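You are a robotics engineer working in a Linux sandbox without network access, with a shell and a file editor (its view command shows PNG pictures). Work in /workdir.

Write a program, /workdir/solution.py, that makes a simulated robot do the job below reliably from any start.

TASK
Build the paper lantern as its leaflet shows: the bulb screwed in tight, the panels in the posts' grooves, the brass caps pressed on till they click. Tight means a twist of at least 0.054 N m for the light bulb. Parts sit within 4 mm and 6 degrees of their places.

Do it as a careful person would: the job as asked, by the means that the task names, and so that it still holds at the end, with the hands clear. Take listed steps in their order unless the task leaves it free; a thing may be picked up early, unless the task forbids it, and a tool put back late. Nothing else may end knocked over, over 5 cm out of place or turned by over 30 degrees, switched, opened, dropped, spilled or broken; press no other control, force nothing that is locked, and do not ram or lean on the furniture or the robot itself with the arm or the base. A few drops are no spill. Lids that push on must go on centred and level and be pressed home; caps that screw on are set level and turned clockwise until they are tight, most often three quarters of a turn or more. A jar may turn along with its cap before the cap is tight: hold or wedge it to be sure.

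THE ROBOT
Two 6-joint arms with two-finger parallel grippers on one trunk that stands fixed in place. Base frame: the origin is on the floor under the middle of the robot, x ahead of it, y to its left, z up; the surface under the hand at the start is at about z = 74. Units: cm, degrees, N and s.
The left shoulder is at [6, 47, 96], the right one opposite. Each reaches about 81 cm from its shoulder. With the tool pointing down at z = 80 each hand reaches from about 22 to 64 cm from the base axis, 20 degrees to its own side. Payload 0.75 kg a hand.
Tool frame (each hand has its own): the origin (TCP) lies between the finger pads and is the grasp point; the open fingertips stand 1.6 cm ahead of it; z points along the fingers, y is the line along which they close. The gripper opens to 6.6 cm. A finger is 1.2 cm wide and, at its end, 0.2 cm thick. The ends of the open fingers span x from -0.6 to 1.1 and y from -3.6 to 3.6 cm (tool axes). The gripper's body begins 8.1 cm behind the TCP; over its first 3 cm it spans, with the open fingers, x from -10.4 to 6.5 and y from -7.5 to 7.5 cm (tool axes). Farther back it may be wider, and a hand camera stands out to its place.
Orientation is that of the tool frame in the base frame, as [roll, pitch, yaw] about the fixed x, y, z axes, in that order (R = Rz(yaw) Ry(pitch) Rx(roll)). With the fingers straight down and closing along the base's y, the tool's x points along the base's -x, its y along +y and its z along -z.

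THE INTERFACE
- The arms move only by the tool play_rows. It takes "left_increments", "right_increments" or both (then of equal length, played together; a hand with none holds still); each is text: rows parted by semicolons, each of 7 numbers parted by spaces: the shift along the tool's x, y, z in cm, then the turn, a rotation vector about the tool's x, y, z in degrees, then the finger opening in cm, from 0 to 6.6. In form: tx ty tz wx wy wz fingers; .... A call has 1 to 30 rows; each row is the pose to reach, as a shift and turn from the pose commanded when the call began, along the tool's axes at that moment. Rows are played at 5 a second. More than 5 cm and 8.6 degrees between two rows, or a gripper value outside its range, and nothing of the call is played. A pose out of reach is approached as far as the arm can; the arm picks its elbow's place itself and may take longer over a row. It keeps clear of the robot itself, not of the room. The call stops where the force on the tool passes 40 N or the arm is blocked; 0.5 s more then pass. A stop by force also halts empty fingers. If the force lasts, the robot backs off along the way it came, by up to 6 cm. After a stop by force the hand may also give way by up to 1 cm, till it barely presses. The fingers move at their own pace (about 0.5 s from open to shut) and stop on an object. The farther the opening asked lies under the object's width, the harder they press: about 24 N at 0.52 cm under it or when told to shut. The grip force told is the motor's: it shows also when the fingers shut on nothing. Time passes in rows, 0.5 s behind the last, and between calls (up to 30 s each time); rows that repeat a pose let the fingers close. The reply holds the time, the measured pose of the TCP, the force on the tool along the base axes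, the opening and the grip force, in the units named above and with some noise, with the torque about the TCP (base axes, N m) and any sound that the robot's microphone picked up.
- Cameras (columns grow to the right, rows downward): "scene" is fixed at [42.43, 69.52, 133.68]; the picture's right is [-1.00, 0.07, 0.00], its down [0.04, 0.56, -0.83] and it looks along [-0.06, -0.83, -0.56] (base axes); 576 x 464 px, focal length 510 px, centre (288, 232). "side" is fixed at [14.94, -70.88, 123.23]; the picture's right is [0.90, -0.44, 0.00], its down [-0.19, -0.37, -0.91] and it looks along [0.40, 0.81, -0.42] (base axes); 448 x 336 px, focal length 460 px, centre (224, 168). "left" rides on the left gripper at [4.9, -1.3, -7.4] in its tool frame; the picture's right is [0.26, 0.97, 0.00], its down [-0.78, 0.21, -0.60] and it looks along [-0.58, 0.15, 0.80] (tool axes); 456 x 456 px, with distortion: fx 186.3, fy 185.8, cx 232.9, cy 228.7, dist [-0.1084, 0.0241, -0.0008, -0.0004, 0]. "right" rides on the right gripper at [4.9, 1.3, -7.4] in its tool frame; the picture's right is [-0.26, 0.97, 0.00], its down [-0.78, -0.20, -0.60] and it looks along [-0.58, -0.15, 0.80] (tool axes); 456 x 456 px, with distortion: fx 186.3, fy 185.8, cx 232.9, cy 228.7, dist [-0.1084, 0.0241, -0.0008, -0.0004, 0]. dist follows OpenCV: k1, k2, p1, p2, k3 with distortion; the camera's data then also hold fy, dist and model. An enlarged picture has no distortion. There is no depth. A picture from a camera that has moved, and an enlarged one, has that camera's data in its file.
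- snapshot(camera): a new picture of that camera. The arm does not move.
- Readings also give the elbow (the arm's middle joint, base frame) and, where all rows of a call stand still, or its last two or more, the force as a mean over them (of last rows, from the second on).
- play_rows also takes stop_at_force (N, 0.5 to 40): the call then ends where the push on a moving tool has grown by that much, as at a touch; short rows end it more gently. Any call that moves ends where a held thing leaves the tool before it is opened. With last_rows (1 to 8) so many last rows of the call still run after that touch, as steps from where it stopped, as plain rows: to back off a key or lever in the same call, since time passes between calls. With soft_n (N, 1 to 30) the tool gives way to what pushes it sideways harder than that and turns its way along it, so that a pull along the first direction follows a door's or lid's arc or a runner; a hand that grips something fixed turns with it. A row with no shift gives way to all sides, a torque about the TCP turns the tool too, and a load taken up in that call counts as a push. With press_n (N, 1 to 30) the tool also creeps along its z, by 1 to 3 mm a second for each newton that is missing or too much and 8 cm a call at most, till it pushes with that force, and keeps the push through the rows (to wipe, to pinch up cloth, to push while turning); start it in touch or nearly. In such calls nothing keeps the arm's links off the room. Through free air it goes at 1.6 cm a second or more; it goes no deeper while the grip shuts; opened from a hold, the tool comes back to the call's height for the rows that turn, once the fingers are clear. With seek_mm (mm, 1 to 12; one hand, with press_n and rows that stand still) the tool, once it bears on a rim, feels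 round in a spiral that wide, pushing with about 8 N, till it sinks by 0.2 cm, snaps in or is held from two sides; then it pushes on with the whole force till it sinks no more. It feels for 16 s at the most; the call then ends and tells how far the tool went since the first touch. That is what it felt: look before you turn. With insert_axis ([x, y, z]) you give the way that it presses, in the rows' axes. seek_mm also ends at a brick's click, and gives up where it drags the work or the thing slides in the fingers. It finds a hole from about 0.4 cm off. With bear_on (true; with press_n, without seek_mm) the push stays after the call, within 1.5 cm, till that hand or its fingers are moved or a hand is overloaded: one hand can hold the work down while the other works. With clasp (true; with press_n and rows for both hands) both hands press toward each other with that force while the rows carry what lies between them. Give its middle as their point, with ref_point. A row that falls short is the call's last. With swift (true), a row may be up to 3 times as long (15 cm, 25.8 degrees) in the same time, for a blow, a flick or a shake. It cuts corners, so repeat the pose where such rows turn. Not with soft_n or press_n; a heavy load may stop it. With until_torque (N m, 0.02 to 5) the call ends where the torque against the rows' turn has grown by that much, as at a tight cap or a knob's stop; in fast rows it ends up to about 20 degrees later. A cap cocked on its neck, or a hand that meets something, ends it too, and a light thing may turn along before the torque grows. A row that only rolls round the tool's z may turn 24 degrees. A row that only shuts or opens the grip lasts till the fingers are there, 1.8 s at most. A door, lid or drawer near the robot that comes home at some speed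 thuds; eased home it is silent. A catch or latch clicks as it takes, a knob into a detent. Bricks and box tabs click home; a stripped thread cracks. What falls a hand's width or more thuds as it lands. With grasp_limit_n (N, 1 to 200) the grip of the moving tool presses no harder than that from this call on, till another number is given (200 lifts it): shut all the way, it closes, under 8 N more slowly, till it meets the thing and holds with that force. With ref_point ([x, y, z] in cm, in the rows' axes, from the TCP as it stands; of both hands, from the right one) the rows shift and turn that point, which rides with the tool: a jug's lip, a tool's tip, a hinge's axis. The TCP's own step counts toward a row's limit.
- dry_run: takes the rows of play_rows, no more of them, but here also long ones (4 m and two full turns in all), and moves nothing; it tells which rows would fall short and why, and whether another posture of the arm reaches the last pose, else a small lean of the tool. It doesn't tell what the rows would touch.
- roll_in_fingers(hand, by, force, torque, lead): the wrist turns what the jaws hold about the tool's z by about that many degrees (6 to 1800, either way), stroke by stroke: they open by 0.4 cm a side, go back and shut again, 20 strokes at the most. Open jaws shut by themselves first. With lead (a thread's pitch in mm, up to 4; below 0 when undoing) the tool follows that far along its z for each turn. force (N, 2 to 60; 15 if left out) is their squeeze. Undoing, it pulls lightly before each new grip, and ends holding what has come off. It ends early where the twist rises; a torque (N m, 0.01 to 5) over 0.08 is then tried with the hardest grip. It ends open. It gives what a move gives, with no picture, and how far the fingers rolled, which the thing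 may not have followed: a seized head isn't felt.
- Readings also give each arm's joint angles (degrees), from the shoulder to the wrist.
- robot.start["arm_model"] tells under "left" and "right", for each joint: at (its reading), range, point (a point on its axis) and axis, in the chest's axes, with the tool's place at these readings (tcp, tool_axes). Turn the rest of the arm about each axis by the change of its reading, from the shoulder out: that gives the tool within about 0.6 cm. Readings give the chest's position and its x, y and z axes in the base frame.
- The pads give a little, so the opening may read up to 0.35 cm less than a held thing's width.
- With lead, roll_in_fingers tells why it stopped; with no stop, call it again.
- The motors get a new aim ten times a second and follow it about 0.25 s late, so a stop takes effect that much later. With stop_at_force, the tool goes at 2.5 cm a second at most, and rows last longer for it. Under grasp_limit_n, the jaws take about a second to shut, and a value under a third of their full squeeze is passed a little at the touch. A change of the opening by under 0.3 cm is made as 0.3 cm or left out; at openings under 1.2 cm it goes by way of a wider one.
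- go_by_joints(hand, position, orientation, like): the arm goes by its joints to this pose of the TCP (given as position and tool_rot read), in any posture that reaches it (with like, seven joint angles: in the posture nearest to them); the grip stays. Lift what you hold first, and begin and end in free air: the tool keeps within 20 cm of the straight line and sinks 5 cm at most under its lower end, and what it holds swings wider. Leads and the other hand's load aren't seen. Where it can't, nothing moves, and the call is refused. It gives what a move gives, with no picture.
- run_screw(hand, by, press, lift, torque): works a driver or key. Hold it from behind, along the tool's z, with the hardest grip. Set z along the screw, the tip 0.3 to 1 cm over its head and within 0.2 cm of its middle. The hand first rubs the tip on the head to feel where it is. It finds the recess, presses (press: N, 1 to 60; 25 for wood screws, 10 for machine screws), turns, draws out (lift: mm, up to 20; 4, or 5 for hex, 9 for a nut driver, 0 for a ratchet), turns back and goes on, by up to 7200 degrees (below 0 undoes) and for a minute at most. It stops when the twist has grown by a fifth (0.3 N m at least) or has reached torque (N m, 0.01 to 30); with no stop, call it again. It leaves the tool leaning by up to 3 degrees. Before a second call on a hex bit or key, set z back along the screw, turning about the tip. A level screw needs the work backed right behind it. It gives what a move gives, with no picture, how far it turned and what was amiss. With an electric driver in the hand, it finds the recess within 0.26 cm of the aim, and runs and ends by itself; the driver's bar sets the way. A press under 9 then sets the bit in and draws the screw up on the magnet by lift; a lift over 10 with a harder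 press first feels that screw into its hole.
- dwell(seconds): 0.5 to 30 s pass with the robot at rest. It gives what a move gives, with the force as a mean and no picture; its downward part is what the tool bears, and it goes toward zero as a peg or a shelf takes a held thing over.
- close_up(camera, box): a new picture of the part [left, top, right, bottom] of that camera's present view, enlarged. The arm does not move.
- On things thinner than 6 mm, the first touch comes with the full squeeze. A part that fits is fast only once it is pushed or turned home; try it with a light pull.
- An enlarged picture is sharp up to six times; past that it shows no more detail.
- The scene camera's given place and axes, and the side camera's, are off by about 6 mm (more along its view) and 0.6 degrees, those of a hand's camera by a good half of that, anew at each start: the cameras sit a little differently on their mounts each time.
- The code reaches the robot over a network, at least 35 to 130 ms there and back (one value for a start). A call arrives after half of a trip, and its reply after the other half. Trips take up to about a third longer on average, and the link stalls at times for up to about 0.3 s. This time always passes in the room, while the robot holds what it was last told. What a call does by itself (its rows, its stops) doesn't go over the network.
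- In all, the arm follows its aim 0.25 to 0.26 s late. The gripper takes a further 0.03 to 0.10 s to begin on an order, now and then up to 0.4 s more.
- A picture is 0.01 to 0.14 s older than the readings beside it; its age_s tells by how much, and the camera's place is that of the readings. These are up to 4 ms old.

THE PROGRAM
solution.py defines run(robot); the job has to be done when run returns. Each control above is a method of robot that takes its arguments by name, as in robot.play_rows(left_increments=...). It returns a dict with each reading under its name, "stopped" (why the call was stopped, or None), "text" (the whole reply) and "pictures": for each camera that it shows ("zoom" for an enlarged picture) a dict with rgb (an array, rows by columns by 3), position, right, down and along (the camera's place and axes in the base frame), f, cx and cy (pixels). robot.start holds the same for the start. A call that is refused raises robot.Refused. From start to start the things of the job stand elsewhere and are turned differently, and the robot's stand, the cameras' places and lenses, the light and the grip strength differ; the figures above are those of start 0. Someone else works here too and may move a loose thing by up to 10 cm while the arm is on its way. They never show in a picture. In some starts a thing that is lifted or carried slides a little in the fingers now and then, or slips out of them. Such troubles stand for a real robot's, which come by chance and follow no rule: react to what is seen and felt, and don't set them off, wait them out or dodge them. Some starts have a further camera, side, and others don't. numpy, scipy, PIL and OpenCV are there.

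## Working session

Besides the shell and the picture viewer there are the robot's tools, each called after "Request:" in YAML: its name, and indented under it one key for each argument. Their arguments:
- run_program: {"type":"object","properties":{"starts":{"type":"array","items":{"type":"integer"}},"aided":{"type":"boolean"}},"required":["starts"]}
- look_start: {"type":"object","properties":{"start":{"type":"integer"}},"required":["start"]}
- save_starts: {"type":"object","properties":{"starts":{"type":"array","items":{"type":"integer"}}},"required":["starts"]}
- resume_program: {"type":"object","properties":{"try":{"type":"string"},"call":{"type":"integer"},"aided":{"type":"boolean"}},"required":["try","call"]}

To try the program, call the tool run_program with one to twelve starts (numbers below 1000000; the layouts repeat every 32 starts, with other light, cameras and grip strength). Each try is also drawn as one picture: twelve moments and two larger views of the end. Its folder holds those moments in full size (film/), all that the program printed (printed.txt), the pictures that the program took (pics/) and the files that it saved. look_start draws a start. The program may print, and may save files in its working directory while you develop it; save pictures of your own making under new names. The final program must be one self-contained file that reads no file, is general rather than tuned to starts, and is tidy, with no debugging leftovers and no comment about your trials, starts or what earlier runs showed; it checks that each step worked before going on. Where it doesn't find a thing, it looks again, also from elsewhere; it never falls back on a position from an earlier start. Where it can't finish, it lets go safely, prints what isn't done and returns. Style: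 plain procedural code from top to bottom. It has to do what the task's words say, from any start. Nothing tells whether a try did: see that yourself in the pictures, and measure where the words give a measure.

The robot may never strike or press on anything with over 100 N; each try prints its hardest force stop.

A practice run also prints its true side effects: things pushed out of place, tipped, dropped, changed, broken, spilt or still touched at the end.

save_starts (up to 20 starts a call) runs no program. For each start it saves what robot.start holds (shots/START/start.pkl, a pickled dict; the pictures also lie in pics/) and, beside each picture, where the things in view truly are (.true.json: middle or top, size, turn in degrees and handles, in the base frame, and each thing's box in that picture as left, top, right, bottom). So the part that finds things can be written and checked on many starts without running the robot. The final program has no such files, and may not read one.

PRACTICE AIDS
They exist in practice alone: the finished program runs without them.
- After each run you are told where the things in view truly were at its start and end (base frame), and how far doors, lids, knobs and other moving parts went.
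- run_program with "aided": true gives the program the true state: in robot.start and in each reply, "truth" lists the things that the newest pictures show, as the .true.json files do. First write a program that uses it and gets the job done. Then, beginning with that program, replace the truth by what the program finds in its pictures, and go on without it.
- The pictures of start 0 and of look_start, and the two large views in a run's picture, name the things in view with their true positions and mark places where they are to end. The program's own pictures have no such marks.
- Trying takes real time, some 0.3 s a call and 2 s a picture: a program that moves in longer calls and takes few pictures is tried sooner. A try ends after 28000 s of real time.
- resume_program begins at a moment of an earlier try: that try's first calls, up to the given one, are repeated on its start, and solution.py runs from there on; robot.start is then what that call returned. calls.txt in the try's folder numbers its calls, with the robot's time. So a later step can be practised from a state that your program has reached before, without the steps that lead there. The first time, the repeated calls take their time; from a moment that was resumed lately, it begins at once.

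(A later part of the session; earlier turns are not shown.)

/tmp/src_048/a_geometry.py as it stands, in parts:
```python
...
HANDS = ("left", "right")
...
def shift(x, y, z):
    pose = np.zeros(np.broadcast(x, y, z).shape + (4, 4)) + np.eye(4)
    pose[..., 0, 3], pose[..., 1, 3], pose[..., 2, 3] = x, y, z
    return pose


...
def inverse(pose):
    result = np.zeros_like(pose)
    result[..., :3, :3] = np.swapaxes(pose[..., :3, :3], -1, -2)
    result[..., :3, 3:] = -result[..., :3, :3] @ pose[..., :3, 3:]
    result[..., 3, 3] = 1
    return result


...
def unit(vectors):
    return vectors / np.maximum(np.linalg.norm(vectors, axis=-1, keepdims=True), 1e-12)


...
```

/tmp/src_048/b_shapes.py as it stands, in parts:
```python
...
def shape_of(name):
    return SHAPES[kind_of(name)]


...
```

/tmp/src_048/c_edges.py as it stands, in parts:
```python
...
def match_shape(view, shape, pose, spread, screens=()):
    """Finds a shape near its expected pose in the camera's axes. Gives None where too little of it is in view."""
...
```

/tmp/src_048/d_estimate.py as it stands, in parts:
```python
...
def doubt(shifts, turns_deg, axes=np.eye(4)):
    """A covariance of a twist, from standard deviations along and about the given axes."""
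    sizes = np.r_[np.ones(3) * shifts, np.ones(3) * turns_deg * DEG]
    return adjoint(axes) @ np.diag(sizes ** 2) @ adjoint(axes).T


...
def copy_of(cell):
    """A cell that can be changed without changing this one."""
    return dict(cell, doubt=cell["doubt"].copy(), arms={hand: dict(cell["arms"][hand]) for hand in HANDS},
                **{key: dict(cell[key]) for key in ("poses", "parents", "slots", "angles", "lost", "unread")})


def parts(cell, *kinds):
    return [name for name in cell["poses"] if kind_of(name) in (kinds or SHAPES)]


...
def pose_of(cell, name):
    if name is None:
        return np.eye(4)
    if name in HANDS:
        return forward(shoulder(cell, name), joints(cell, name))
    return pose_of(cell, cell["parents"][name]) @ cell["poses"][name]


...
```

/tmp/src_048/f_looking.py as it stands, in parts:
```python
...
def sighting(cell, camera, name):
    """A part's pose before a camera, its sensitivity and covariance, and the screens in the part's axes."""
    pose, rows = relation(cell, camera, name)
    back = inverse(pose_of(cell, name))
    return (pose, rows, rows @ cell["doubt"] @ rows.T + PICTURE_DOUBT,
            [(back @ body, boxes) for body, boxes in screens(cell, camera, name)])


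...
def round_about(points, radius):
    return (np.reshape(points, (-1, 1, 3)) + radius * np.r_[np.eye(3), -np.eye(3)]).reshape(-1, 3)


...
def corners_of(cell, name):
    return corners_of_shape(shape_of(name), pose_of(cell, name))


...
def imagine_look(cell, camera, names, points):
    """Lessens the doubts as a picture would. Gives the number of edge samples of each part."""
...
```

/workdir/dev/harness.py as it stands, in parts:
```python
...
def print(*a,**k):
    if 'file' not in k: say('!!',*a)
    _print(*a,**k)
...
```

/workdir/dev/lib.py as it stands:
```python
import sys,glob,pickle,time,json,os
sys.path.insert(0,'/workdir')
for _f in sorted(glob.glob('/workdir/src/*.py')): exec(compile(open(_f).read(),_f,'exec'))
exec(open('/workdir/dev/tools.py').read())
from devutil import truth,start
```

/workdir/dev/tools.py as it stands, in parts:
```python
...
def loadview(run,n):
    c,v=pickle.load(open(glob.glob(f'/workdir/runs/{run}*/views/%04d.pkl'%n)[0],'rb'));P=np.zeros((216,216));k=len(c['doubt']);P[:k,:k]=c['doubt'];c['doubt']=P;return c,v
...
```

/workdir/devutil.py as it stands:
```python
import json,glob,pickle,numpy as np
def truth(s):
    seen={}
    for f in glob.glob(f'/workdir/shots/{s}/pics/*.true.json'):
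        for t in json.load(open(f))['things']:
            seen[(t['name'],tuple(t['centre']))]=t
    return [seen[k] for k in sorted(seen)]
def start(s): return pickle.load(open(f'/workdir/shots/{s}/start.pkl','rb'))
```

```bash
cd /workdir && cat dev/tools.py | sed -n 1,200p; cat src/c_edges.py
```

```text
import pickle,time,json,glob,os
from PIL import Image
np.set_printoptions(precision=2,suppress=True,linewidth=200)
KIND={'lantern base':'base','lantern top frame':'frame','lantern post':'post','paper panel':'panel','brass post cap':'cap','light bulb':'bulb'}
def truepose(t):
    n=t['name'];x,y,z=t['centre'];a=t['yaw']*DEG
    if 'bulb' in n: return shift(x,y,z)@turn_z(a+np.pi)@turn_y(t['tilt']*DEG)@shift(0,0,-t['size'][2]/2)
    if 'cap' in n: return shift(x,y,z)@turn_z(a)@turn_y(t['tilt']*DEG)@shift(0,0,-t['size'][2]/2)
    return flat_pose(x,y,a,z-t['size'][2]/2)
def true_parts(tru):
    out={};cnt={}
    for t in sorted(tru,key=lambda t:(t['name'],t['centre'])):
        k=KIND.get(t['name'])
        if k:
            cnt[k]=cnt.get(k,0)+1;out[k if k in('base','frame','bulb') else '%s %d'%(k,cnt[k])]=truepose(t)
    return out
def put_truth(cell,tru):
    P=true_parts(tru)
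    for n,T in P.items():
        k=kind_of(n);set_frame(cell,n,T,{'panel':doubt((.05,.3,.03),(2,.2,.5)),'cap':doubt(.06,1),'bulb':doubt(.2,2),'post':doubt((.05,.05,.03),(.3,.3,1))}.get(k,doubt((.05,.05,.01),(.05,.05,.5))))
    p=P['post 1'][:3,3];set_frame(cell,'racks',flat_pose(p[0],p[1]+7.8,0),doubt(.05,.1))
    if 'set_scenery' in globals(): set_scenery(cell)
def loadpic(f):
    p=json.load(open(f[:-4]+'.json'));p['rgb']=np.array(Image.open(f).convert('RGB'));return p
def draw(view,items,scale=1):
    im=cv2.resize(view['rgb'],None,fx=scale,fy=scale,interpolation=cv2.INTER_CUBIC)
    for pose,fit in items:
        px=(to_pixels(view,apply(pose,fit['samples'][0]))+0.5)*scale-0.5
        for p,a in zip(px,fit['agree']): cv2.circle(im,tuple(np.round(p*8).astype(int)),6,(0,255,0) if a>0.4 else (255,0,0),-1,cv2.LINE_AA,3)
    return im
def drawboxes(im,view,cam,bodies,col=(0,255,255),scale=1):
    for pose,boxes in bodies:
        for lo,hi in boxes:
            for l in prism(np.array([hi[:2],(lo[0],hi[1]),lo[:2],(hi[0],lo[1])]),lo[2],hi[2]):
                P=apply(inverse(cam)@pose,np.linspace(l[0],l[1],6))
                if (P[:,2]>1).all(): cv2.polylines(im,[np.round(((to_pixels(view,P)+.5)*scale-.5)*8).astype(np.int32)],False,col,1,cv2.LINE_AA,3)
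    return im
def grid(ims,cols,out='/tmp/m.png',size=None):
    if size: ims=[cv2.resize(i,None,fx=size/max(i.shape[:2]),fy=size/max(i.shape[:2]),interpolation=cv2.INTER_AREA) for i in ims]
    h=max(i.shape[0] for i in ims);w=max(i.shape[1] for i in ims);W=np.zeros((h*((len(ims)+cols-1)//cols),w*cols,3),np.uint8)
    for k,i in enumerate(ims): W[k//cols*h:k//cols*h+i.shape[0],k%cols*w:k%cols*w+i.shape[1]]=i
    Image.fromarray(W).save(out)
class Fake:
    Refused=ValueError
    def __init__(s,st): s.start=st
def loadview(run,n):
    c,v=pickle.load(open(glob.glob(f'/workdir/runs/{run}*/views/%04d.pkl'%n)[0],'rb'));P=np.zeros((216,216));k=len(c['doubt']);P[:k,:k]=c['doubt'];c['doubt']=P;return c,v
def rect(v,pose,o,ex,ey,W,H,s=40):
    u,w=np.meshgrid(np.arange(W*s)/s,np.arange(H*s)/s);P=np.array(o)+u[...,None]*np.array(ex)+w[...,None]*np.array(ey)
    px=to_pixels(v,apply(pose,P.reshape(-1,3))).reshape(P.shape[:2]+(2,)).astype(np.float32)
    im=cv2.remap(v['rgb'],px[...,0],px[...,1],cv2.INTER_CUBIC)
    for k in range(W): cv2.line(im,(k*s,0),(k*s,8),(0,255,255))
    for k in range(H): cv2.line(im,(0,k*s),(8,k*s),(0,255,255))
    return im
def cp(run,n):
    c=pickle.load(open('/workdir/runs/%s/cp_%04d.pkl'%(run,int(n)),'rb'))[2];c.setdefault('regripped',[]);return c
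def brief(p): return '[%.2f %.2f %.2f] yaw %.1f tilt %.1f'%(*p[:3,3],heading(p[:3,0])/DEG,np.arccos(min(p[2,2],1))/DEG)


# ---------------------------------------------------------------- matching a shape to the edges in a picture

BINS = 8
GAMMA = 2.0


def to_pixels(view, points):
    """Pixels of points that are given in the camera's axes."""
    flat = points[..., :2] / np.maximum(points[..., 2:], 0.5)
    if view["dist"] is not None:
        squared = np.minimum((flat ** 2).sum(-1, keepdims=True), 5.0)
        flat = flat * (1 + view["dist"][0] * squared + view["dist"][1] * squared ** 2)
    return flat * view["focal"] + view["centre"]


def inside_picture(view, points, border=3):
    pixels = to_pixels(view, points)
    return (points[..., 2] > 1.5) & ((pixels > border) & (pixels < view["size"] - 1 - border)).all(-1)


def find_edges(view):
    """Adds the picture's edge points, and for each direction the distance to the nearest of them."""
    light = (view["rgb"].astype(np.float32) + 6) ** GAMMA
    grey = light.mean(2)
    layers = [cv2.GaussianBlur(grey, (0, 0), 0.8),
              cv2.GaussianBlur(light[..., 0] - light[..., 1], (0, 0), 1.3) * 1.3,
              cv2.GaussianBlur(light[..., 1] - light[..., 2], (0, 0), 1.3) * 0.7]
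    gx = np.array([cv2.Scharr(layer, -1, 1, 0) / 32 for layer in layers])
    gy = np.array([cv2.Scharr(layer, -1, 0, 1) / 32 for layer in layers])
    xx, yy, xy = (gx * gx).sum(0), (gy * gy).sum(0), (gx * gy).sum(0)
    strength = np.sqrt((xx + yy + np.hypot(xx - yy, 2 * xy)) / 2)
    angle = np.arctan2(2 * xy, xx - yy) / 2
    rows, columns = np.indices(grey.shape, np.float32)
    ahead, behind = (cv2.remap(strength, columns + s * np.cos(angle), rows + s * np.sin(angle), cv2.INTER_LINEAR,
                               borderMode=cv2.BORDER_REPLICATE) for s in (1, -1))
    contrast = strength / (2 * GAMMA * cv2.GaussianBlur(grey, (0, 0), 1.2) ** (1 - 0.5 / GAMMA))
    around = cv2.dilate(contrast, np.ones((7, 7), np.uint8))
    floor = max(0.07, 2.6 * np.percentile(contrast[::3, ::3], 35))
    ridge = (strength >= ahead) & (strength > behind) & (contrast > floor) & (contrast > 0.25 * around)
    _, labels, stats, _ = cv2.connectedComponentsWithStats(ridge.astype(np.uint8))
    ridge &= stats[labels, cv2.CC_STAT_AREA] >= 7
    offset = ((ahead - behind)[ridge] / (2 * (2 * strength - ahead - behind)[ridge] + 1e-6))
    across = angle[ridge]
    view["edge points"] = np.c_[columns[ridge] + offset * np.cos(across), rows[ridge] + offset * np.sin(across)]
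    view["edge tree"] = cKDTree(np.c_[view["edge points"], 2.5 * np.cos(2 * across), 2.5 * np.sin(2 * across)])
    view["edge angle"] = across
    view["distance"] = np.array([
        cv2.distanceTransform((~(ridge & (np.abs(wrap(angle - k * np.pi / BINS, np.pi)) < 19 * DEG))).astype(np.uint8),
                              cv2.DIST_L2, 3) for k in range(BINS)])


def turned_lines(profile, eye):
    """The outline of a body of revolution about z, as seen from the eye."""
    step = np.diff(profile, axis=0)
    normal = unit(np.c_[step[:, 1], -step[:, 0]])
    reach, bearing = np.hypot(eye[0], eye[1]) + 1e-9, heading(eye)
    level = normal[:, 0] * profile[:-1, 0] - normal[:, 1] * (eye[2] - profile[:-1, 1])
    cosine = level / np.where(np.abs(normal[:, 0]) < 1e-6, 1e-9, normal[:, 0] * reach)
    lines, seen = [], []
    for side in (1, -1):
        angle = bearing + side * np.arccos(np.clip(cosine, -1, 1))
        ends = [np.c_[p[:, 0] * np.cos(angle), p[:, 0] * np.sin(angle), p[:, 1]] for p in (profile[:-1], profile[1:])]
        lines.append(np.stack(ends, 1))
        seen.append(np.abs(cosine) < 1)
    angles = np.arange(25) * np.pi / 12
    middle = angles[:-1] + np.pi / 24
    facing = normal[:, :1] * reach * np.cos(middle - bearing) > level[:, None]
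    for k in range(1, len(profile) - 1):
        radius = profile[k, 0] * 1.005
        rim = np.c_[radius * np.cos(angles), radius * np.sin(angles), np.full(25, profile[k, 1])]
        lines.append(np.stack([rim[:-1], rim[1:]], 1))
        convex = normal[k - 1, 0] * normal[k, 1] > normal[k - 1, 1] * normal[k, 0]
        crease = normal[k - 1] @ normal[k] < 0.5
        seen.append(convex & ((facing[k - 1] != facing[k]) | (crease & facing[k])))
    return np.concatenate(lines), np.concatenate(seen)


def shape_lines(shape, eye):
    """All lines of a shape, and which of them face the eye."""
    lines = shape["lines"]
    sight = unit(eye - lines[:, 0])
    seen = np.maximum((sight * lines[:, 2]).sum(1), (sight * lines[:, 3]).sum(1)) > 0.04
    if shape["profile"] is None:
        return lines[:, :2], seen
    more, more_seen = turned_lines(shape["profile"], eye)
    return np.concatenate([lines[:, :2], more]), np.r_[seen, more_seen]


def blocked(points, eye, boxes):
    """Which points lie behind or in one of the boxes (low and high corners), seen from the eye."""
    if len(boxes) == 0 or len(points) == 0:
        return np.zeros(len(points), bool)
    ray = eye - points
    ray = np.where(np.abs(ray) < 1e-9, 1e-9, ray)[:, None]
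    low, high = (boxes[:, 0] - points[:, None]) / ray, (boxes[:, 1] - points[:, None]) / ray
    enter, leave = np.minimum(low, high).max(2), np.maximum(low, high).min(2)
    return ((enter < leave) & (leave > 0) & (enter < 1)).any(1)


def edge_samples(view, shape, pose, screens):
    """Points on the lines of a shape (its pose in the camera's axes) that should show in the picture.

    Screens are the things that may stand in front: each a pose in the shape's axes and its boxes.
    """
    eye = inverse(pose)[:3, 3]
    lines, seen = shape_lines(shape, eye)
    index = np.flatnonzero(seen)
    ends = to_pixels(view, apply(pose, lines[index]))
    length = np.linalg.norm(ends[:, 1] - ends[:, 0], axis=1)
    counts = np.clip(np.round(length / 4), length > 1.2, 400).astype(int)
    line = np.repeat(index, counts)
    part = (np.arange(len(line)) - np.repeat(np.cumsum(counts) - counts, counts) + 0.5) / np.repeat(counts, counts)
    points = lines[line, 0] + part[:, None] * (lines[line, 1] - lines[line, 0])
    keep = inside_picture(view, apply(pose, points))
    points, line = points[keep], line[keep]
    keep = ~blocked(points, eye, shape["solid"] + np.array([[0.06], [-0.06]]))
    if shape["profile"] is not None:
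        radius, height = shape["profile"].T
        probes = points[:, None] + unit(eye - points)[:, None] * np.geomspace(0.15, 12, 24)[:, None]
        limit = np.interp(probes[..., 2], height, radius, left=0, right=0)
        keep &= ~(np.hypot(probes[..., 0], probes[..., 1]) < limit - 0.05).any(1)
    for screen, boxes in screens:
        back = inverse(screen)
        keep &= ~blocked(apply(back, points), apply(back, eye), boxes)
    points, line = points[keep], line[keep]
    return points, unit(lines[line, 1] - lines[line, 0]), line


def sample_motion(view, pose, points, tangents):
    """The samples' pixels, the direction across their lines, and how the pixels move with a twist of the shape."""
    seen = apply(pose, points)
    pixels = to_pixels(view, seen)
    slope = np.stack([to_pixels(view, seen + 1e-3 * pose[:3, k]) - pixels for k in range(3)], 2) * 1e3
    along = unit((slope @ tangents[:, :, None])[..., 0])
    motion = np.concatenate([slope, np.cross(points[:, None], slope)], 2)
    return pixels, np.c_[-along[:, 1], along[:, 0]], motion


def edge_gaps(view, normals, places):
    """For each row of places (the samples' pixels under one guess), the distances to edges that run the same way."""
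    bins = np.round(np.arctan2(normals[:, 1], normals[:, 0]) * BINS / np.pi).astype(int) % BINS
    width, height = view["size"]
    columns, rows = (places[..., 0] + 0.5).astype(np.int32), (places[..., 1] + 0.5).astype(np.int32)
    outside = (columns < 0) | (columns >= width) | (rows < 0) | (rows >= height)
    index = (bins * height + np.clip(rows, 0, height - 1)) * width + np.clip(columns, 0, width - 1)
    return np.where(outside, 50, view["distance"].ravel()[index])


def search_twists(view, pixels, normals, motion, spread, count=4):
    """The few twists, within the spread (a covariance), that lay the samples best on the edges."""
    rng = np.random.default_rng(0)
    pick = np.linspace(0, len(pixels) - 1, min(len(pixels), 140)).astype(int)
    pixels, normals, motion = pixels[pick], normals[pick], motion[pick]
    root = np.linalg.cholesky(spread)
    _, sizes, modes = np.linalg.svd((normals[:, None] @ motion)[:, 0] @ root, full_matrices=False)
    sizes = sizes / np.sqrt(len(pick)) + 1e-6
    basis = root @ modes.T
    moves = (motion @ basis).reshape(-1, 6).T.astype(np.float32)
    scale = 1.5
    while np.prod(np.maximum(1, 3.5 * sizes / scale)) > 3000:
        scale *= 1.15
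    guesses = rng.normal(size=(3000, 6)) * np.where(sizes > 0.4 * scale, 1.3, 0.3)
    guesses[0] = 0
    while True:
        places = pixels + (guesses.astype(np.float32) @ moves).reshape(len(guesses), -1, 2)
        misfits = np.minimum(edge_gaps(view, normals, places) / (1.5 * scale), 1)
        order = np.argsort(misfits.mean(1) + 0.005 * (guesses ** 2).sum(1))[:600]
        best = []
        while len(order) and len(best) < (count if scale < 1.6 else 30):
            best.append(guesses[order[0]])
            order = order[np.linalg.norm((guesses[order] - best[-1]) * sizes, axis=1) > max(scale, 2.0)]
        if scale < 1.6:
            return [basis @ guess for guess in best]
        noise = rng.normal(size=(len(best), 1500 // len(best), 6)) * np.minimum(0.6, 0.45 * scale / sizes)
        noise[:, 0] = 0
        guesses = (np.array(best)[:, None] + noise).reshape(-1, 6)
        scale = max(1.5, scale * 0.62)


def pixels_per_cm(view, pose, points):
    return view["focal"][0] / np.median(apply(pose, points)[:, 2])


def sample_variance(view, pose, samples):
    """The samples of one line share most of their error, so many of them tell little more than a few."""
    points, _, line = samples
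    bias = 0.25 ** 2 + (0.012 * pixels_per_cm(view, pose, points)) ** 2
    return 0.5 ** 2 + bias * np.maximum(np.bincount(line)[line], 6) / 2


def settle_on_edges(view, pose, twist, samples, spread):
    """Refines a twist of the pose. Gives it with the edges' information about it and each sample's misfit."""
    points, tangents, _ = samples
    weight_of_prior, variance = np.linalg.inv(spread), sample_variance(view, pose, samples)
    for gate in np.array([4.0, 3.0, 2.2, 1.8, 1.6, 1.6]) * max(1, pixels_per_cm(view, pose, points) / 50):
        pixels, normals, motion = sample_motion(view, pose @ from_twist(twist), points, tangents)
        across = np.arctan2(normals[:, 1], normals[:, 0])
        match = view["edge tree"].query(np.c_[pixels, 2.5 * np.cos(2 * across), 2.5 * np.sin(2 * across)])[1]
        gap = view["edge points"][match] - pixels
        misfit = (gap * normals).sum(1)
        alike = (np.abs(wrap(view["edge angle"][match] - across, np.pi)) < 28 * DEG) & (np.hypot(*gap.T) < gate + 1)
        agree = alike * np.maximum(1 - (misfit / gate) ** 2, 0) ** 2
        rows = (normals[:, None] @ motion)[:, 0]
        weights = agree / variance
        information = rows.T @ (rows * weights[:, None])
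        twist = twist + np.linalg.solve(information + weight_of_prior,
                                        rows.T @ (weights * misfit) - weight_of_prior @ twist)
    return twist, information, agree, match


def match_shape(view, shape, pose, spread, screens=()):
    """Finds a shape near its expected pose in the camera's axes. Gives None where too little of it is in view."""
    if "distance" not in view:
        find_edges(view)
    samples = edge_samples(view, shape, pose, screens)
    if len(samples[0]) < 16 or len(view["edge points"]) < 16:
        return None
    fits = []
    for twist in search_twists(view, *sample_motion(view, pose, *samples[:2]), spread):
        twist, _, agree, _ = settle_on_edges(view, pose, twist, samples, spread)
        fits.append((agree.mean() - 0.005 * twist @ np.linalg.solve(spread, twist), twist))
    twist = max(fits, key=lambda fit: fit[0])[1]
    back = inverse(from_twist(twist))
    samples = edge_samples(view, shape, pose @ from_twist(twist), [(back @ s, boxes) for s, boxes in screens])
    if len(samples[0]) < 16:
        return None
    twist, information, agree, match = settle_on_edges(view, pose, twist, samples, spread)
    return {"twist": twist, "information": information, "quality": agree.mean(), "count": len(agree),
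            "surprise": twist @ np.linalg.solve(spread, twist), "samples": samples, "agree": agree, "match": match}
```

```bash
cd /workdir && cat dev/harness.py | sed -n 1,120p; ls /tmp/*.py; ls dev
```

```text
import re,traceback
DEV={'n':0,'t':0,'log':None,'views':0,'t0':time.time(),'last':None,'cell':None}
def say(*a):
    if DEV['log'] is None: DEV['log']=open('log.txt','w');os.makedirs('views',exist_ok=True)
    print('[%d %.0fs]'%(DEV['n'],DEV['t']),*[('%.2f'%x if isinstance(x,float) else x) for x in a],file=DEV['log'],flush=True)
class Proxy:
    def __init__(s,robot): s.r=robot;s.start=robot.start;s.Refused=robot.Refused
    def __getattr__(s,k):
        def call(**kw):
            try: r=getattr(s.r,k)(**kw)
            except s.Refused as e: say('REFUSED',k,str(e)[:300]);raise
            DEV['n']+=1;DEV['t']=r.get('time_s',DEV['t']);DEV['last']=r
            if k not in('close_up','snapshot'): DEV.setdefault('calls',[]).append((DEV['n'],k,kw,{a:b for a,b in r.items() if a not in('pictures','text','truth')}))
            extra=[l for l in r['text'].splitlines() if not re.match(r'(stops so far|time_s|left_|right_|chest|left joints|right joints|left joints allow)',l) and l.strip() and 'joints allow' not in l]
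            if (k not in('close_up','snapshot') and (r['stopped'] or extra)) or 'heard' in r['text']: say('   reply',k,(' | '.join(extra) or r['stopped'])[:300])
            return r
        return call
def bare(cell): return dict(copy_of(cell),robot=None,lenses={k:{a:b for a,b in v.items() if a in('camera','dist','focal','centre','size')} for k,v in cell['lenses'].items()})
def checkpoint(cell,label):
    pickle.dump((DEV['n'],label,bare(cell)),open('cp_%04d.pkl'%DEV['n'],'wb'));say('CHECKPOINT',label)
def restore(robot,path):
    n,label,cell=pickle.load(open(path,'rb'));DEV['n']=n;cell['robot']=robot;cell.setdefault('rested',{});note(cell,robot.start)
    for h in HANDS:
        a=cell['arms'][h];a.setdefault('lift',0)
        if 'goal' not in a: a['goal']=joints(cell,h);a['trim']=np.zeros(6)
    return cell
_take_view=take_view
def take_view(cell,camera,points):
    v=_take_view(cell,camera,points);v['id']=DEV['n'];v['fits']=[]
    if DEV['log'] is None: say('')
    c=bare(cell);c['doubt']=c['doubt'].astype(np.float32) if 0 else c['doubt'][:6*len(c['slots']),:6*len(c['slots'])]
    pickle.dump((c,v),open('views/%04d.pkl'%v['id'],'wb'));Image.fromarray(v['rgb']).save('views/%04d.jpg'%v['id'],quality=88);return v
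_match_shape=match_shape
def match_shape(view,shape,pose,spread,screens=()):
    f=_match_shape(view,shape,pose,spread,screens);DEV.setdefault('fits',[]).append((pose,f));return f
_measure=measure
def measure(cell,view,name,leeway=None,*a,**k):
    if sys._getframe(1).f_code.co_name=='check_ends':
        DEV['fits']=[];q=_measure(cell,view,name,leeway,*a,**k)
        if a and q and q>.6: say('   ends',name,'turned q%.2f'%q)
        return q
    DEV['fits']=[];q=_measure(cell,view,name,leeway,**k);F=DEV['fits'];wide=bool(q and len(F)>1 and F[1][1] and F[1][1]['quality']==q);pose,f=F[int(wide)]
    if 'id' in view:
        if f:
            say('   see',view['id'],view['camera'].split()[0],name,'q%.2f n%d s%.0f'%(f['quality'],f['count'],f['surprise']),('WIDER' if wide else '') if q else 'REJECTED',f['twist'][:3],(f['twist'][3:]/DEG).round(1))
            view['fits'].append((pose@from_twist(f['twist']),f));Image.fromarray(draw(view,view['fits'])).save('views/%04d.jpg'%view['id'],quality=88)
        else: say('   see',view['id'],view['camera'].split()[0],name,'hidden')
    return q
def Q(q): return {k:v and round(float(v),2) for k,v in q.items()}
def brief(T): return '%s yaw %.1f tilt %.1f'%(T[:3,3],heading(T[:3,0] if abs(T[2,2])>.7 else T[:3,2])/DEG,np.arccos(np.clip(T[2,2],-1,1))/DEG)
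def guarded(f):
    def run(robot):
        try: f(Proxy(robot))
        except Exception: say(traceback.format_exc());print(traceback.format_exc()[-700:])
        pickle.dump(DEV.get('calls'),open('calls.pkl','wb'))
        say('END real %.0fs cpu %.0fs rss %.0f'%(time.time()-DEV['t0'],time.process_time(),__import__('resource').getrusage(0).ru_maxrss/1e3))
    return run
import sys;sys.path.insert(0,'/workdir')
from devutil import truth as saved_truth,start as saved_start
def which_start(robot):
    for s in range(32):
        if os.path.exists(f'/workdir/shots/{s}') and np.allclose(saved_start(s)['pictures']['scene']['position'],robot.start['pictures']['scene']['position'],atol=.02): return s

def lean_of(T): return 'lean %d az %d'%(round(np.arccos(min(1,-T[2,2]))/DEG*(1 if T[2,0]<=0 else -1)),round(heading(T[:3,2])/DEG))
def rel(cell,name,place):
    t=to_twist(inverse(place)@pose_of(cell,name));return 'mm %s deg %s'%((t[:3]*10).round(1),(t[3:]/DEG).round(1))
def photo(cell,camera,points,r=1): return take_view(cell,camera+' camera',round_about(points,r))

def traced(name,show=None,after=None):
    f=globals()[name]
    def g(cell,*a,**k):
        if show: say(name,*show(cell,*a,**k))
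        r=f(cell,*a,**k)
        if after: say('  ->',name,*after(r,cell,*a,**k))
        return r
    g.__name__=name;globals()[name]=g
def held(cell,h): return cell['arms'][h]['holds']
traced('pick_up',lambda c,h,n,g,*a:(h,n,lean_of(pose_of(c,n)@GRIPS[kind_of(n)]['taken'][g]),'at',GRIPS[kind_of(n)]['held'][g][:3,3],brief(pose_of(c,n))),lambda r,c,h,*a:('width',c['arms'][h]['width']))
traced('put_down',lambda c,h,p:(h,brief(p)))
traced('let_go',lambda c,h,*a:(h,held(c,h),brief(pose_of(c,held(c,h))),lean_of(pose_of(c,h))))
traced('hover',None,lambda r,c,h,p,*a,**k:(rel(c,held(c,h),p),))
traced('ease_in',None,lambda r,c,h,*s,**k:(rel(c,held(c,h),s[-1][0]),'F',s[-1][1],'read',c['arms'][h]['force']))
traced('line_up',None,lambda r,c,h,onto,pts,*a,**k:(onto,'sd %.3f'%point_doubt(c,onto,held(c,h),pts),rel(c,held(c,h),pose_of(c,onto))))
traced('in_grooves',None,lambda r,c,h,side:(r,[apply(inverse(pose_of(c,c['fitted']['post',k%4])),apply(pose_of(c,held(c,h)),PANEL_FEET))[:,:2].round(2).tolist() for k in (side,side+1)]))
traced('examine',None,lambda r,c,cam,n,g,spot:(cam,n,spot[:2],r,brief(pose_of(c,n)) if r else ''))
traced('choose_site',None,lambda r,c:(brief(r),'cpu %.0f'%time.process_time()))
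traced('is_seated',None,lambda r,c,n,k:(n,k,r,rel(c,n,seat(c,GOALS[kind_of(n)][k][0])) if n in c['poses'] else ''))
traced('calibrate',None,lambda r,c,h,*a:(h,c['angles'][h+' offsets']/DEG,'sd',np.sqrt(np.diag(c['doubt'])[slot(c,h+' offsets')])/DEG))
traced('note_grooves',None,lambda r,c,v,n:(n,c['unread'].get(n,'read yaw %.0f'%(heading(pose_of(c,n)[:3,0])/DEG))))
traced('slide_base',lambda c,p:(brief(p[0]),'->',brief(p[-1])),lambda r,c,p:(brief(pose_of(c,'base')),))
traced('locate_racks',None,lambda r,c:(brief(pose_of(c,'racks')),))
traced('lose',lambda c,n:(n,))
traced('travel',None,None)
_persist=persist
def persist(cell,step,*a):
    say('=====',step.__name__,*[x if isinstance(x,str) else '' for x in a]);r=_persist(cell,step,*a)
    if step.__name__ in('fit_next','set_base','screw_bulb','press_caps'): checkpoint(cell,step.__name__+' '+str(len(cell['fitted'])))
    return r
_print=print
def print(*a,**k):
    if 'file' not in k: say('!!',*a)
    _print(*a,**k)
def layout_of(cell):
    b=pose_of(cell,'base')[:2,3];r=pose_of(cell,'racks')[:2,3]
    d={s:true_parts(saved_truth(s)) for s in range(32) if os.path.exists(f'/workdir/shots/{s}')}
    s=min(d,key=lambda s:np.linalg.norm(d[s]['base'][:2,3]-b)+np.linalg.norm(d[s]['post 1'][:2,3]+(0,7.8)-r)+abs(wrap(heading(d[s]['base'][:3,0])-heading(pose_of(cell,'base')[:3,0]),np.pi/2))*10)
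    return s,d[s]
def compare(cell):
    s,P=layout_of(cell);out=['layout %d'%s]
    for n in KIT:
        if n not in cell['poses']: out.append(n+' MISSING');continue
        T=pose_of(cell,n);k=kind_of(n);m=lambda T:corners_of_shape(SHAPES[k],T).mean(0)
        U=min((P[o] for o in P if kind_of(o)==k),key=lambda U:np.linalg.norm(m(U)-m(T)));ax=2 if k in LYING else 0
        e=np.linalg.norm((m(U)-m(T))[:2]);a=wrap(heading(T[:3,ax])-heading(U[:3,ax]),{'base':np.pi/2,'frame':np.pi,'panel':np.pi}.get(k,2*np.pi))/DEG
        out.append('%s %.1f/%.0f%s'%(n.replace(' ',''),e,a,'<<<' if e>1.2 or abs(a)>8 else ''))
    say('COMPARE',*out)
/tmp/a.py
/tmp/a1.py
/tmp/a2.py
/tmp/a3.py
/tmp/a4.py
/tmp/a5.py
/tmp/a6.py
/tmp/a7.py
/tmp/c.py
/tmp/d1.py
/tmp/d2.py
/tmp/d3.py
/tmp/d4.py
/tmp/e.py
/tmp/e1.py
/tmp/e2.py
/tmp/e3.py
/tmp/ed1.py
/tmp/ed10.py
/tmp/ed11.py
/tmp/ed12.py
/tmp/ed13.py
/tmp/ed14.py
/tmp/ed15.py
/tmp/ed16.py
/tmp/ed17.py
/tmp/ed18.py
/tmp/ed19.py
/tmp/ed2.py
/tmp/ed20.py
/tmp/ed21.py
/tmp/ed22.py
/tmp/ed23.py
/tmp/ed24.py
/tmp/ed25.py
/tmp/ed26.py
/tmp/ed27.py
/tmp/ed28.py
/tmp/ed29.py
/tmp/ed3.py
/tmp/ed30.py
/tmp/ed31.py
/tmp/ed32.py
/tmp/ed33.py
/tmp/ed4.py
/tmp/ed5.py
/tmp/ed6.py
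/tmp/ed7.py
/tmp/ed8.py
/tmp/ed9.py
/tmp/g1.py
/tmp/g2.py
/tmp/g3.py
/tmp/lay.py
/tmp/mm.py
/tmp/mv.py
/tmp/st.py
/tmp/t.py
/tmp/t1.py
/tmp/t2.py
/tmp/t3.py
/tmp/t4.py
/tmp/t5.py
/tmp/t81.py
/tmp/t81b.py
/tmp/t_block.py
/tmp/t_block2.py
/tmp/t_built.py
/tmp/t_ce.py
/tmp/top.py
/tmp/tw.py
/tmp/v1.py
/tmp/v2.py
/tmp/v3.py
a_geometry_old.py
aims.py
c_edges_old.py
calls.py
cl.py
dims.py
e1.py
e10.py
e11.py
e12.py
e13.py
e2.py
e3.py
e4.py
e5.py
e6.py
e7.py
e8.py
e9.py
harness.py
kin0.py
lag.py
lib.py
mm.py
mock.py
mv.py
s_full.py
s_l1.py
s_l2.py
s_latch.py
s_survey.py
shapes0.py
solution_037.py
t1.py
t2.py
t3.py
t4.py
t5.py
t6.py
t7.py
t_axial.py
t_axial2.py
t_axial3.py
t_cap45.py
t_capz.py
t_cont.py
t_detect.py
t_exam.py
t_fing.py
t_flip.py
t_fric.py
t_latch.py
t_leaf.py
t_near.py
t_panel.py
t_path.py
t_plan.py
t_post_mortem.py
t_racks.py
t_relay.py
t_site.py
t_slide.py
t_take.py
t_touch.py
t_tries.py
tools.py
v0.py
```

```bash
cd /workdir && cat dev/t_slide.py; cat > dev/t_slide2.py <<'E'
exec(open('/workdir/dev/lib.py').read())
import sys,re
def opts(cell, view, name):
    pose, _, spread, hiding = sighting(cell, view["camera"], name)
    lengthwise, options = doubt((0, 0, 0.25), 0), []
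    for slide in (0, -0.7, -1.4, -2.1):
        fit = match_shape(view, shape_of(name), pose @ shift(0, 0, slide), spread + lengthwise * (slide < 0),
                          [(shift(0, 0, -slide) @ body, boxes) for body, boxes in hiding])
        if fit:
            merit = (fit["agree"] - 0.3).sum() - fit["surprise"]
            options.append((merit, slide + fit["twist"][2], fit['quality'],fit['count'],slide))
    return options
for run in sys.argv[1:]:
  for d in sorted(glob.glob(f'/workdir/runs/{run}*/')):
    ns=sorted({int(m) for m in re.findall(r'see (\d+) \w+ panel',open(d+'log.txt').read())}); tot=0
    for n in ns:
        if n>720: break
        cell,view=loadview(d.split('/')[-2],n)
        for name in parts(cell,'panel'):
            if cell['parents'][name] in HANDS:
                o=opts(cell,view,name); tot+=1
                if o and o[0][4]==0 and max(o)[0]>o[0][0]+3 and abs(max(o)[1]-o[0][1])>0.15:
                    print(d.split('/')[-2],n,view['camera'].split()[0],'own' if view['camera'].startswith(cell['parents'][name]) else '',name,'null %.0f z%.2f q%.2f n%d'%o[0][:4],'best %.0f z%.2f q%.2f n%d'%max(o)[:4],flush=True)
    print(d.split('/')[-2],tot,'views',flush=True)
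E
(timeout 560 python3 dev/t_slide2.py 048 > /tmp/o1.txt 2>&1 &) ; timeout 560 python3 dev/t_slide2.py 047 > /tmp/o2.txt 2>&1; sleep 20; cat /tmp/o1.txt /tmp/o2.txt
```

```text
import sys
sys.argv=sys.argv[:1]
exec(open('/workdir/dev/mock.py').read().split("if __name__")[0])
ST['truth']=truth(0)
def choose_site(cell): return flat_pose(45.5,6.5,0,pose_of(cell,'base')[2,3])
_sg=sliding_grip
def sliding_grip(cell,path):
    r=_sg(cell,path);_print('sliding',holder_of(cell,'base'),path[0][:3,3].round(1),'->',path[-1][:3,3].round(1),round(heading(path[0][:3,0])/DEG),round(heading(path[-1][:3,0])/DEG),r);return r
def screw_bulb(cell): raise SystemExit
def set_bulb(*a): raise SystemExit
SETTERS['bulb']=set_bulb
_ei=ease_in
def ease_in(cell,hand,*s,**k):
    r=_ei(cell,hand,*s,**k);_print('  ease_in',len(s),pose_of(cell,'base')[:3,3].round(1),r);return r
try: run(Fake(start(0)))
finally: _print(LOG)
048_start130 20 views
048_start133 337 right  panel 1 null 53 z0.08 q0.54 n233 best 57 z-1.59 q0.53 n249
048_start133 20 views
048_start137 363 right own panel 3 null 205 z-0.10 q0.66 n583 best 210 z-0.62 q0.69 n542
048_start137 364 left  panel 3 null 36 z0.07 q0.58 n160 best 56 z-0.20 q0.78 n153
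048_start137 383 right own panel 4 null 207 z0.00 q0.68 n553 best 235 z-0.68 q0.72 n568
048_start137 21 views
048_start138 328 left own panel 4 null 90 z0.08 q0.47 n551 best 135 z-0.53 q0.56 n533
048_start138 336 left own panel 4 null 152 z0.01 q0.58 n543 best 178 z-0.55 q0.65 n514
048_start138 337 scene  panel 4 null 46 z0.24 q0.55 n292 best 108 z-0.37 q0.72 n295
048_start138 377 right  panel 3 null 205 z-0.26 q0.75 n466 best 243 z0.10 q0.84 n464
048_start138 20 views
048_start139 432 right  panel 3 null 119 z-0.40 q0.76 n277 best 136 z-0.62 q0.81 n272
048_start139 433 scene  panel 3 null 66 z-0.06 q0.61 n239 best 104 z-0.74 q0.75 n243
048_start139 437 scene  panel 3 null 99 z-0.18 q0.79 n255 best 124 z-0.65 q0.80 n253
048_start139 457 right  panel 3 null 85 z-0.29 q0.65 n249 best 97 z-0.46 q0.75 n247
048_start139 26 views
048_start140 373 scene  panel 2 null 81 z-0.71 q0.53 n428 best 139 z-1.00 q0.64 n430
048_start140 374 left own panel 2 null 38 z-0.07 q0.48 n234 best 58 z-0.62 q0.58 n222
048_start140 434 left own panel 4 null 261 z0.05 q0.72 n642 best 311 z-2.28 q0.81 n632
048_start140 22 views
048_start141 0 views
048_start142 20 views
048_start143 352 right  panel 1 null 219 z-0.06 q0.67 n593 best 237 z-0.34 q0.69 n617
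048_start143 446 right  panel 3 null 75 z0.18 q0.72 n204 best 81 z-0.42 q0.73 n212
048_start143 533 right  panel 3 null 33 z-0.08 q0.63 n110 best 41 z-2.22 q0.59 n149
048_start143 126 views
048_start144 22 views
048_start145 341 scene  panel 2 null 165 z0.61 q0.74 n426 best 191 z-1.79 q0.76 n457
048_start145 343 scene  panel 2 null 90 z0.54 q0.62 n333 best 184 z-1.55 q0.85 n352
048_start145 344 right own panel 2 null 121 z0.05 q0.65 n352 best 136 z-2.39 q0.69 n363
048_start145 352 scene  panel 2 null -87 z-0.09 q0.09 n405 best -68 z-2.36 q0.12 n360
048_start145 354 right own panel 2 null -13 z0.07 q0.29 n300 best 3 z-2.09 q0.33 n272
048_start145 356 scene  panel 2 null -92 z0.03 q0.06 n384 best -82 z-1.45 q0.08 n377
048_start145 357 left  panel 2 null -69 z-0.05 q0.12 n359 best -63 z-2.30 q0.14 n373
048_start145 359 left  panel 2 null -76 z-0.03 q0.09 n346 best -51 z-2.75 q0.16 n344
048_start145 361 scene  panel 2 null -92 z0.03 q0.08 n407 best -88 z-0.71 q0.08 n391
048_start145 362 left  panel 2 null -67 z-0.14 q0.08 n291 best -57 z-2.12 q0.08 n257
048_start145 365 left  panel 2 null -80 z0.02 q0.06 n335 best -57 z-1.92 q0.12 n289
048_start145 366 scene  panel 2 null -94 z-0.06 q0.04 n364 best -79 z-1.92 q0.11 n386
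048_start145 368 left  panel 2 null -60 z-0.31 q0.12 n312 best -54 z-2.25 q0.12 n279
048_start145 373 side  panel 2 null -133 z0.09 q0.09 n612 best -96 z-2.02 q0.08 n441
048_start145 376 left  panel 2 null -138 z-0.35 q0.05 n552 best -133 z-1.87 q0.09 n632
048_start145 381 scene  panel 2 null -123 z0.41 q0.09 n581 best -85 z-1.40 q0.17 n546
048_start145 382 side  panel 2 null 29 z1.06 q0.38 n408 best 62 z0.44 q0.46 n426
048_start145 383 right own panel 2 null -10 z1.40 q0.30 n84 best -7 z0.41 q0.34 n67
048_start145 384 left  panel 2 null 61 z-0.22 q0.55 n257 best 75 z-1.62 q0.60 n272
048_start145 36 views
048_start146 20 views
047_start122 22 views
047_start123 21 views
047_start128 20 views
047_start129 20 views
047_start130 20 views
047_start131 19 views
047_start132 20 views
047_start133 0 views
047_start134 324 left own panel 2 null 76 z-0.32 q0.71 n202 best 85 z-0.52 q0.72 n208
047_start134 372 scene  panel 4 null 6 z-0.13 q0.50 n89 best 10 z-1.76 q0.44 n95
047_start134 21 views
047_start135 22 views
047_start136 331 right own panel 1 null 59 z-0.03 q0.57 n237 best 67 z-0.34 q0.62 n231
047_start136 365 right own panel 2 null 104 z-0.01 q0.56 n407 best 143 z-1.87 q0.70 n371
047_start136 23 views
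047_start137 16 views
```

```bash
cd /workdir && p(){ ./lg $1 see | awk -F'[[ ]' -v a=$2 -v b=$3 '$2>=a && $2<=b' | grep -E "panel|F \[-0. -0. -1" | cut -c1-130; echo; }; p 048_start140 425 452; p 047_start136 358 385; p 048_start137 355 400; p 048_start138 320 350
```

```text
[425 791s]    see 425 right panel 4 q0.80 n123 s10  [-0.1   0.12 -0.07] [-0.  -0.1  0.1]
[433 814s]    see 433 scene panel 4 q0.68 n361 s1  [ 0.04 -0.05  0.07] [-0.  -0.  -0.2]
[434 814s]    see 434 left panel 4 q0.69 n642 s9  [ 0.03  0.13 -0.02] [ 0.2 -0.1 -0.7]
[437 818s]   -> ease_in mm [ 2.5 -2.  -6.6] deg [-0.1 -0.8  0.1] F [-0. -0. -1.] read [-0.3  2.   2.8]
[437 818s] let_go left panel 4 [39.5  -7.76 80.18] yaw 178.4 tilt 0.8 lean 69 az -2
[440 821s]    see 440 right panel 4 q0.72 n457 s3  [0.06 0.07 0.02] [-0.6 -0.1  0.1]
[440 821s]   -> is_seated panel 4 1 True mm [0.6 0.6 0.2] deg [-0.6 -0.1  0.1]

[364 695s]    see 364 scene panel 2 q0.85 n317 s0  [-0.09 -0.03  0.02] [-0.   0.  -0.1]
[365 695s]    see 365 right panel 2 q0.75 n394 s1 WIDER [ 0.01  0.12 -0.25] [0.5 0.9 0.9]
[366 695s]    see 366 left panel 2 q0.74 n369 s7  [0.01 0.02 0.19] [-0.1 -0.8 -0.1]
[369 701s]   -> ease_in mm [ 0.1 -0.2  0.2] deg [-0.   0.  -0.3] F [-0. -0. -1.] read [-1.2  0.1  7.3]
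[369 701s] let_go right panel 2 [ 48.34 -27.84  76.79] yaw 13.9 tilt 0.1 lean 30 az 13
[372 704s]    see 372 side panel 2 q0.58 n297 s3  [-0.1  -0.05 -0.01] [-0.9  0.2  0. ]
[372 704s]   -> is_seated panel 2 2 True mm [ 0.7  0.  -0.4] deg [   0.2    1.4 -179.9]
[372 704s] ===== fit_next panel
[372 704s] pick_up right panel 3 lean 50 az 89 at [ 0.94  0.   13.33] [55.52  0.28 74.54] yaw 90.4 tilt 1.8
[374 710s]    see 374 right panel 3 q0.72 n512 s2  [-0.01 -0.1  -0.06] [-0.   0.1 -0.2]
[379 716s]    see 379 right panel 3 q0.64 n633 s1  [ 0.28 -0.04 -0.06] [-0.3 -0.5  0. ]
[381 722s]    see 381 left panel 3 q0.73 n379 s1  [-0.08  0.16 -0.01] [0.3 0.2 0.4]
[382 722s]    see 382 scene panel 3 q0.72 n297 s12  [ 0.02 -0.09  0.01] [-0.2  0.  -0.5]

[355 685s]    see 355 side panel 3 q0.64 n162 s7  [-0.1   0.16 -0.25] [0.3 0.3 0. ]
[356 685s]    see 356 left panel 3 q0.87 n146 s9  [ 0.1  -0.09 -0.09] [-0.2 -0.1  0. ]
[363 700s]    see 363 right panel 3 q0.67 n569 s2  [-0.23  0.1  -0.  ] [ 0.6  1.2 -0.2]
[364 700s]    see 364 left panel 3 q0.89 n161 s1 WIDER [ 0.17 -0.06 -0.35] [-0.3 -1.8  0.7]
[365 700s]    see 365 side panel 3 q0.68 n135 s1  [-0.02  0.01  0.02] [-0.1  0.1 -0.3]
[368 706s]   -> ease_in mm [-1.8  0.6 -2.5] deg [-0.3  0.5  0.6] F [-0. -0. -1.] read [-0.5  0.4  1.3]
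[368 706s] let_go right panel 3 [ 30.19 -24.59  80.56] yaw 73.6 tilt 0.5 lean 47 az 73
[371 709s]    see 371 side panel 3 q0.64 n132 s2  [0.02 0.06 0.26] [-0.2 -0.   0. ]
[372 709s]    see 372 scene panel 3 q0.88 n78 s6  [ 0.14  0.04 -0.14] [-0.  -0.1 -0. ]
[372 709s]   -> is_seated panel 3 0 True mm [1.4 0.4 1.2] deg [-0.2 -0.1  0.1]
[372 709s] ===== fit_next panel
[372 709s] pick_up right panel 4 lean 60 az 91 at [-3.6   0.   12.36] [59.21  0.18 74.43] yaw 89.9 tilt 1.6
[374 714s]    see 374 right panel 4 q0.77 n464 s1  [0.06 0.08 0.05] [ 0.1 -0.1  0. ]
[379 720s]    see 379 scene panel 4 q0.87 n587 s1  [0.04 0.01 0.07] [-0.3  0.1  0.1]
[382 728s]    see 382 left panel 4 q0.70 n367 s1  [-0.03  0.04  0.12] [-0.  -0.2  0.4]
[383 728s]    see 383 right panel 4 q0.68 n556 s3  [ 0.07 -0.09 -0.03] [-0.2 -0.1 -0.1]
[389 742s]    see 389 left panel 4 q0.69 n348 s0  [-0.03  0.06  0.04] [ 0.1 -0.  -0.1]
[390 742s]    see 390 side panel 4 q0.81 n275 s2  [ 0.06 -0.09 -0.02] [ 0.   0.1 -0. ]
[393 746s]   -> ease_in mm [-3.2 -1.9 -3.6] deg [ 0.2  0.6 -0.2] F [-0. -0. -1.] read [-0.5 -0.1  2.2]
[393 746s] let_go right panel 4 [ 36.74 -20.86  80.45] yaw -17.1 tilt 0.7 lean 59 az -18
[396 749s]    see 396 left panel 4 q0.51 n268 s10  [0.27 0.08 0.05] [0.1 0.1 0.1]
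[397 749s]    see 397 right panel 4 q0.64 n115 s4  [-0.05  0.06  0.06] [ 0.2 -0.   0.1]
[397 749s]   -> is_seated panel 4 3 True mm [2.3 1.2 0.8] deg [0.2 0.  0.2]

[325 619s]    see 325 left panel 4 q0.70 n554 s1  [-0.04  0.04  0.06] [ 0.1  0.2 -0.3]
[328 631s]    see 328 left panel 4 q0.46 n551 s1  [ 0.2  -0.02  0.08] [-0.1 -0.3 -0. ]
[336 653s]    see 336 left panel 4 q0.58 n541 s0  [-0.12 -0.03  0.01] [-0.1  0.5 -0.2]
[337 653s]    see 337 scene panel 4 q0.75 n296 s2 WIDER [ 0.28 -0.06 -0.47] [-0.2 -0.3  1. ]
[338 653s]    see 338 right panel 4 q0.82 n313 s15  [-0.1   0.16 -0.06] [0.4 0.2 0.1]
[341 659s]   -> ease_in mm [ 2.4 -0.  -4.6] deg [ 0.  -0.3 -0.1] F [-0. -0. -1.] read [-2.   3.6  0.4]
[341 659s] let_go left panel 4 [ 27.8  -11.79  78.34] yaw 118.7 tilt 0.3 lean 40 az -62
[344 662s]    see 344 scene panel 4 q0.76 n271 s1  [-0.04 -0.03  0.  ] [-0.5 -0.1  0.1]
[344 662s]   -> is_seated panel 4 1 True mm [-0.4 -0.2 -0. ] deg [-0.4 -0.1  0.1]
[344 662s] ===== fit_next panel
[344 662s] pick_up right panel 1 lean -50 az 89 at [-1.69  0.   11.87] [42.65 15.21 74.42] yaw 90.1 tilt 1.6
[348 680s]    see 348 right panel 1 q0.69 n360 s3  [-0.09  0.15 -0.11] [ 0.2  0.1 -0. ]
```

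```bash
cd /workdir && cat > /tmp/t4.py <<'E'
exec(open('/workdir/dev/lib.py').read())
import sys,re
res=[]
for d in sorted(glob.glob('/workdir/runs/04[678]*/')):
    L=open(d+'log.txt').read().split('\n')
    for i,l in enumerate(L):
        if re.search(r'\] pick_up \w+ panel',l):
            j=next((k for k in range(i,len(L)) if '-> pick_up' in L[k]),None)
            if j is None: continue
            a=[int(m[1]) for k in range(j,i,-1) for m in [re.search(r'see (\d+)',L[k])] if m][:1]
            b=[int(m[1]) for k in range(j,min(j+6,len(L))) for m in [re.search(r'see (\d+)',L[k])] if m][:1]
            row=[]
            for n in a+b:
                cell,view=loadview(d.split('/')[-2],n)
                name=[p for p in parts(cell,'panel') if cell['parents'][p] in HANDS]
                if not name: continue
                name=name[0]; best=0
                for cam in cell['lenses']:
                    t=copy_of(cell); c=imagine_look(t,cam,[name],round_about(corners_of(cell,name),2))[0]
                    f=abs(unit((inverse(pose_of(cell,name))@pose_of(cell,cam))[:3,3]-(0,0,6.7))[1])
                    best=max(best,f*min(c/150,1))
                row.append(best)
            if len(row)==2: res.append(row)
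r=np.array(res); print(len(r)); print(np.percentile(r,[2,5,10,20,30,50,80],axis=0).T.round(2), np.percentile(r.max(1),[2,5,10,20,30,50,80]).round(2))
for n in (341,343,353,355):
    cell,view=loadview('048_start145',n); print(n,unit((inverse(pose_of(cell,'panel 2'))@pose_of(cell,view['camera']))[:3,3]-(0,0,6.7)))
for r,n,p in (('048_start133',337,'panel 1'),('048_start143',533,'panel 3'),('047_start134',372,'panel 4'),('048_start140',434,'panel 4')):
    cell,view=loadview(r,n); print(r,n,unit((inverse(pose_of(cell,p))@pose_of(cell,view['camera']))[:3,3]-(0,0,6.7)))
E
python3 /tmp/t4.py
```

```text
134
[[0.19 0.32 0.35 0.44 0.49 0.54 0.63]
 [0.3  0.33 0.43 0.64 0.72 0.81 0.95]] [0.39 0.44 0.55 0.68 0.74 0.81 0.95]
341 [-0.82 -0.25  0.52]
343 [-0.55 -0.57  0.61]
353 [0.42 0.84 0.34]
355 [-0.99  0.12  0.12]
048_start133 337 [ 0.96  0.09 -0.26]
048_start143 533 [-0.96 -0.07  0.28]
047_start134 372 [0.56 0.59 0.59]
048_start140 434 [0.94 0.09 0.32]
```

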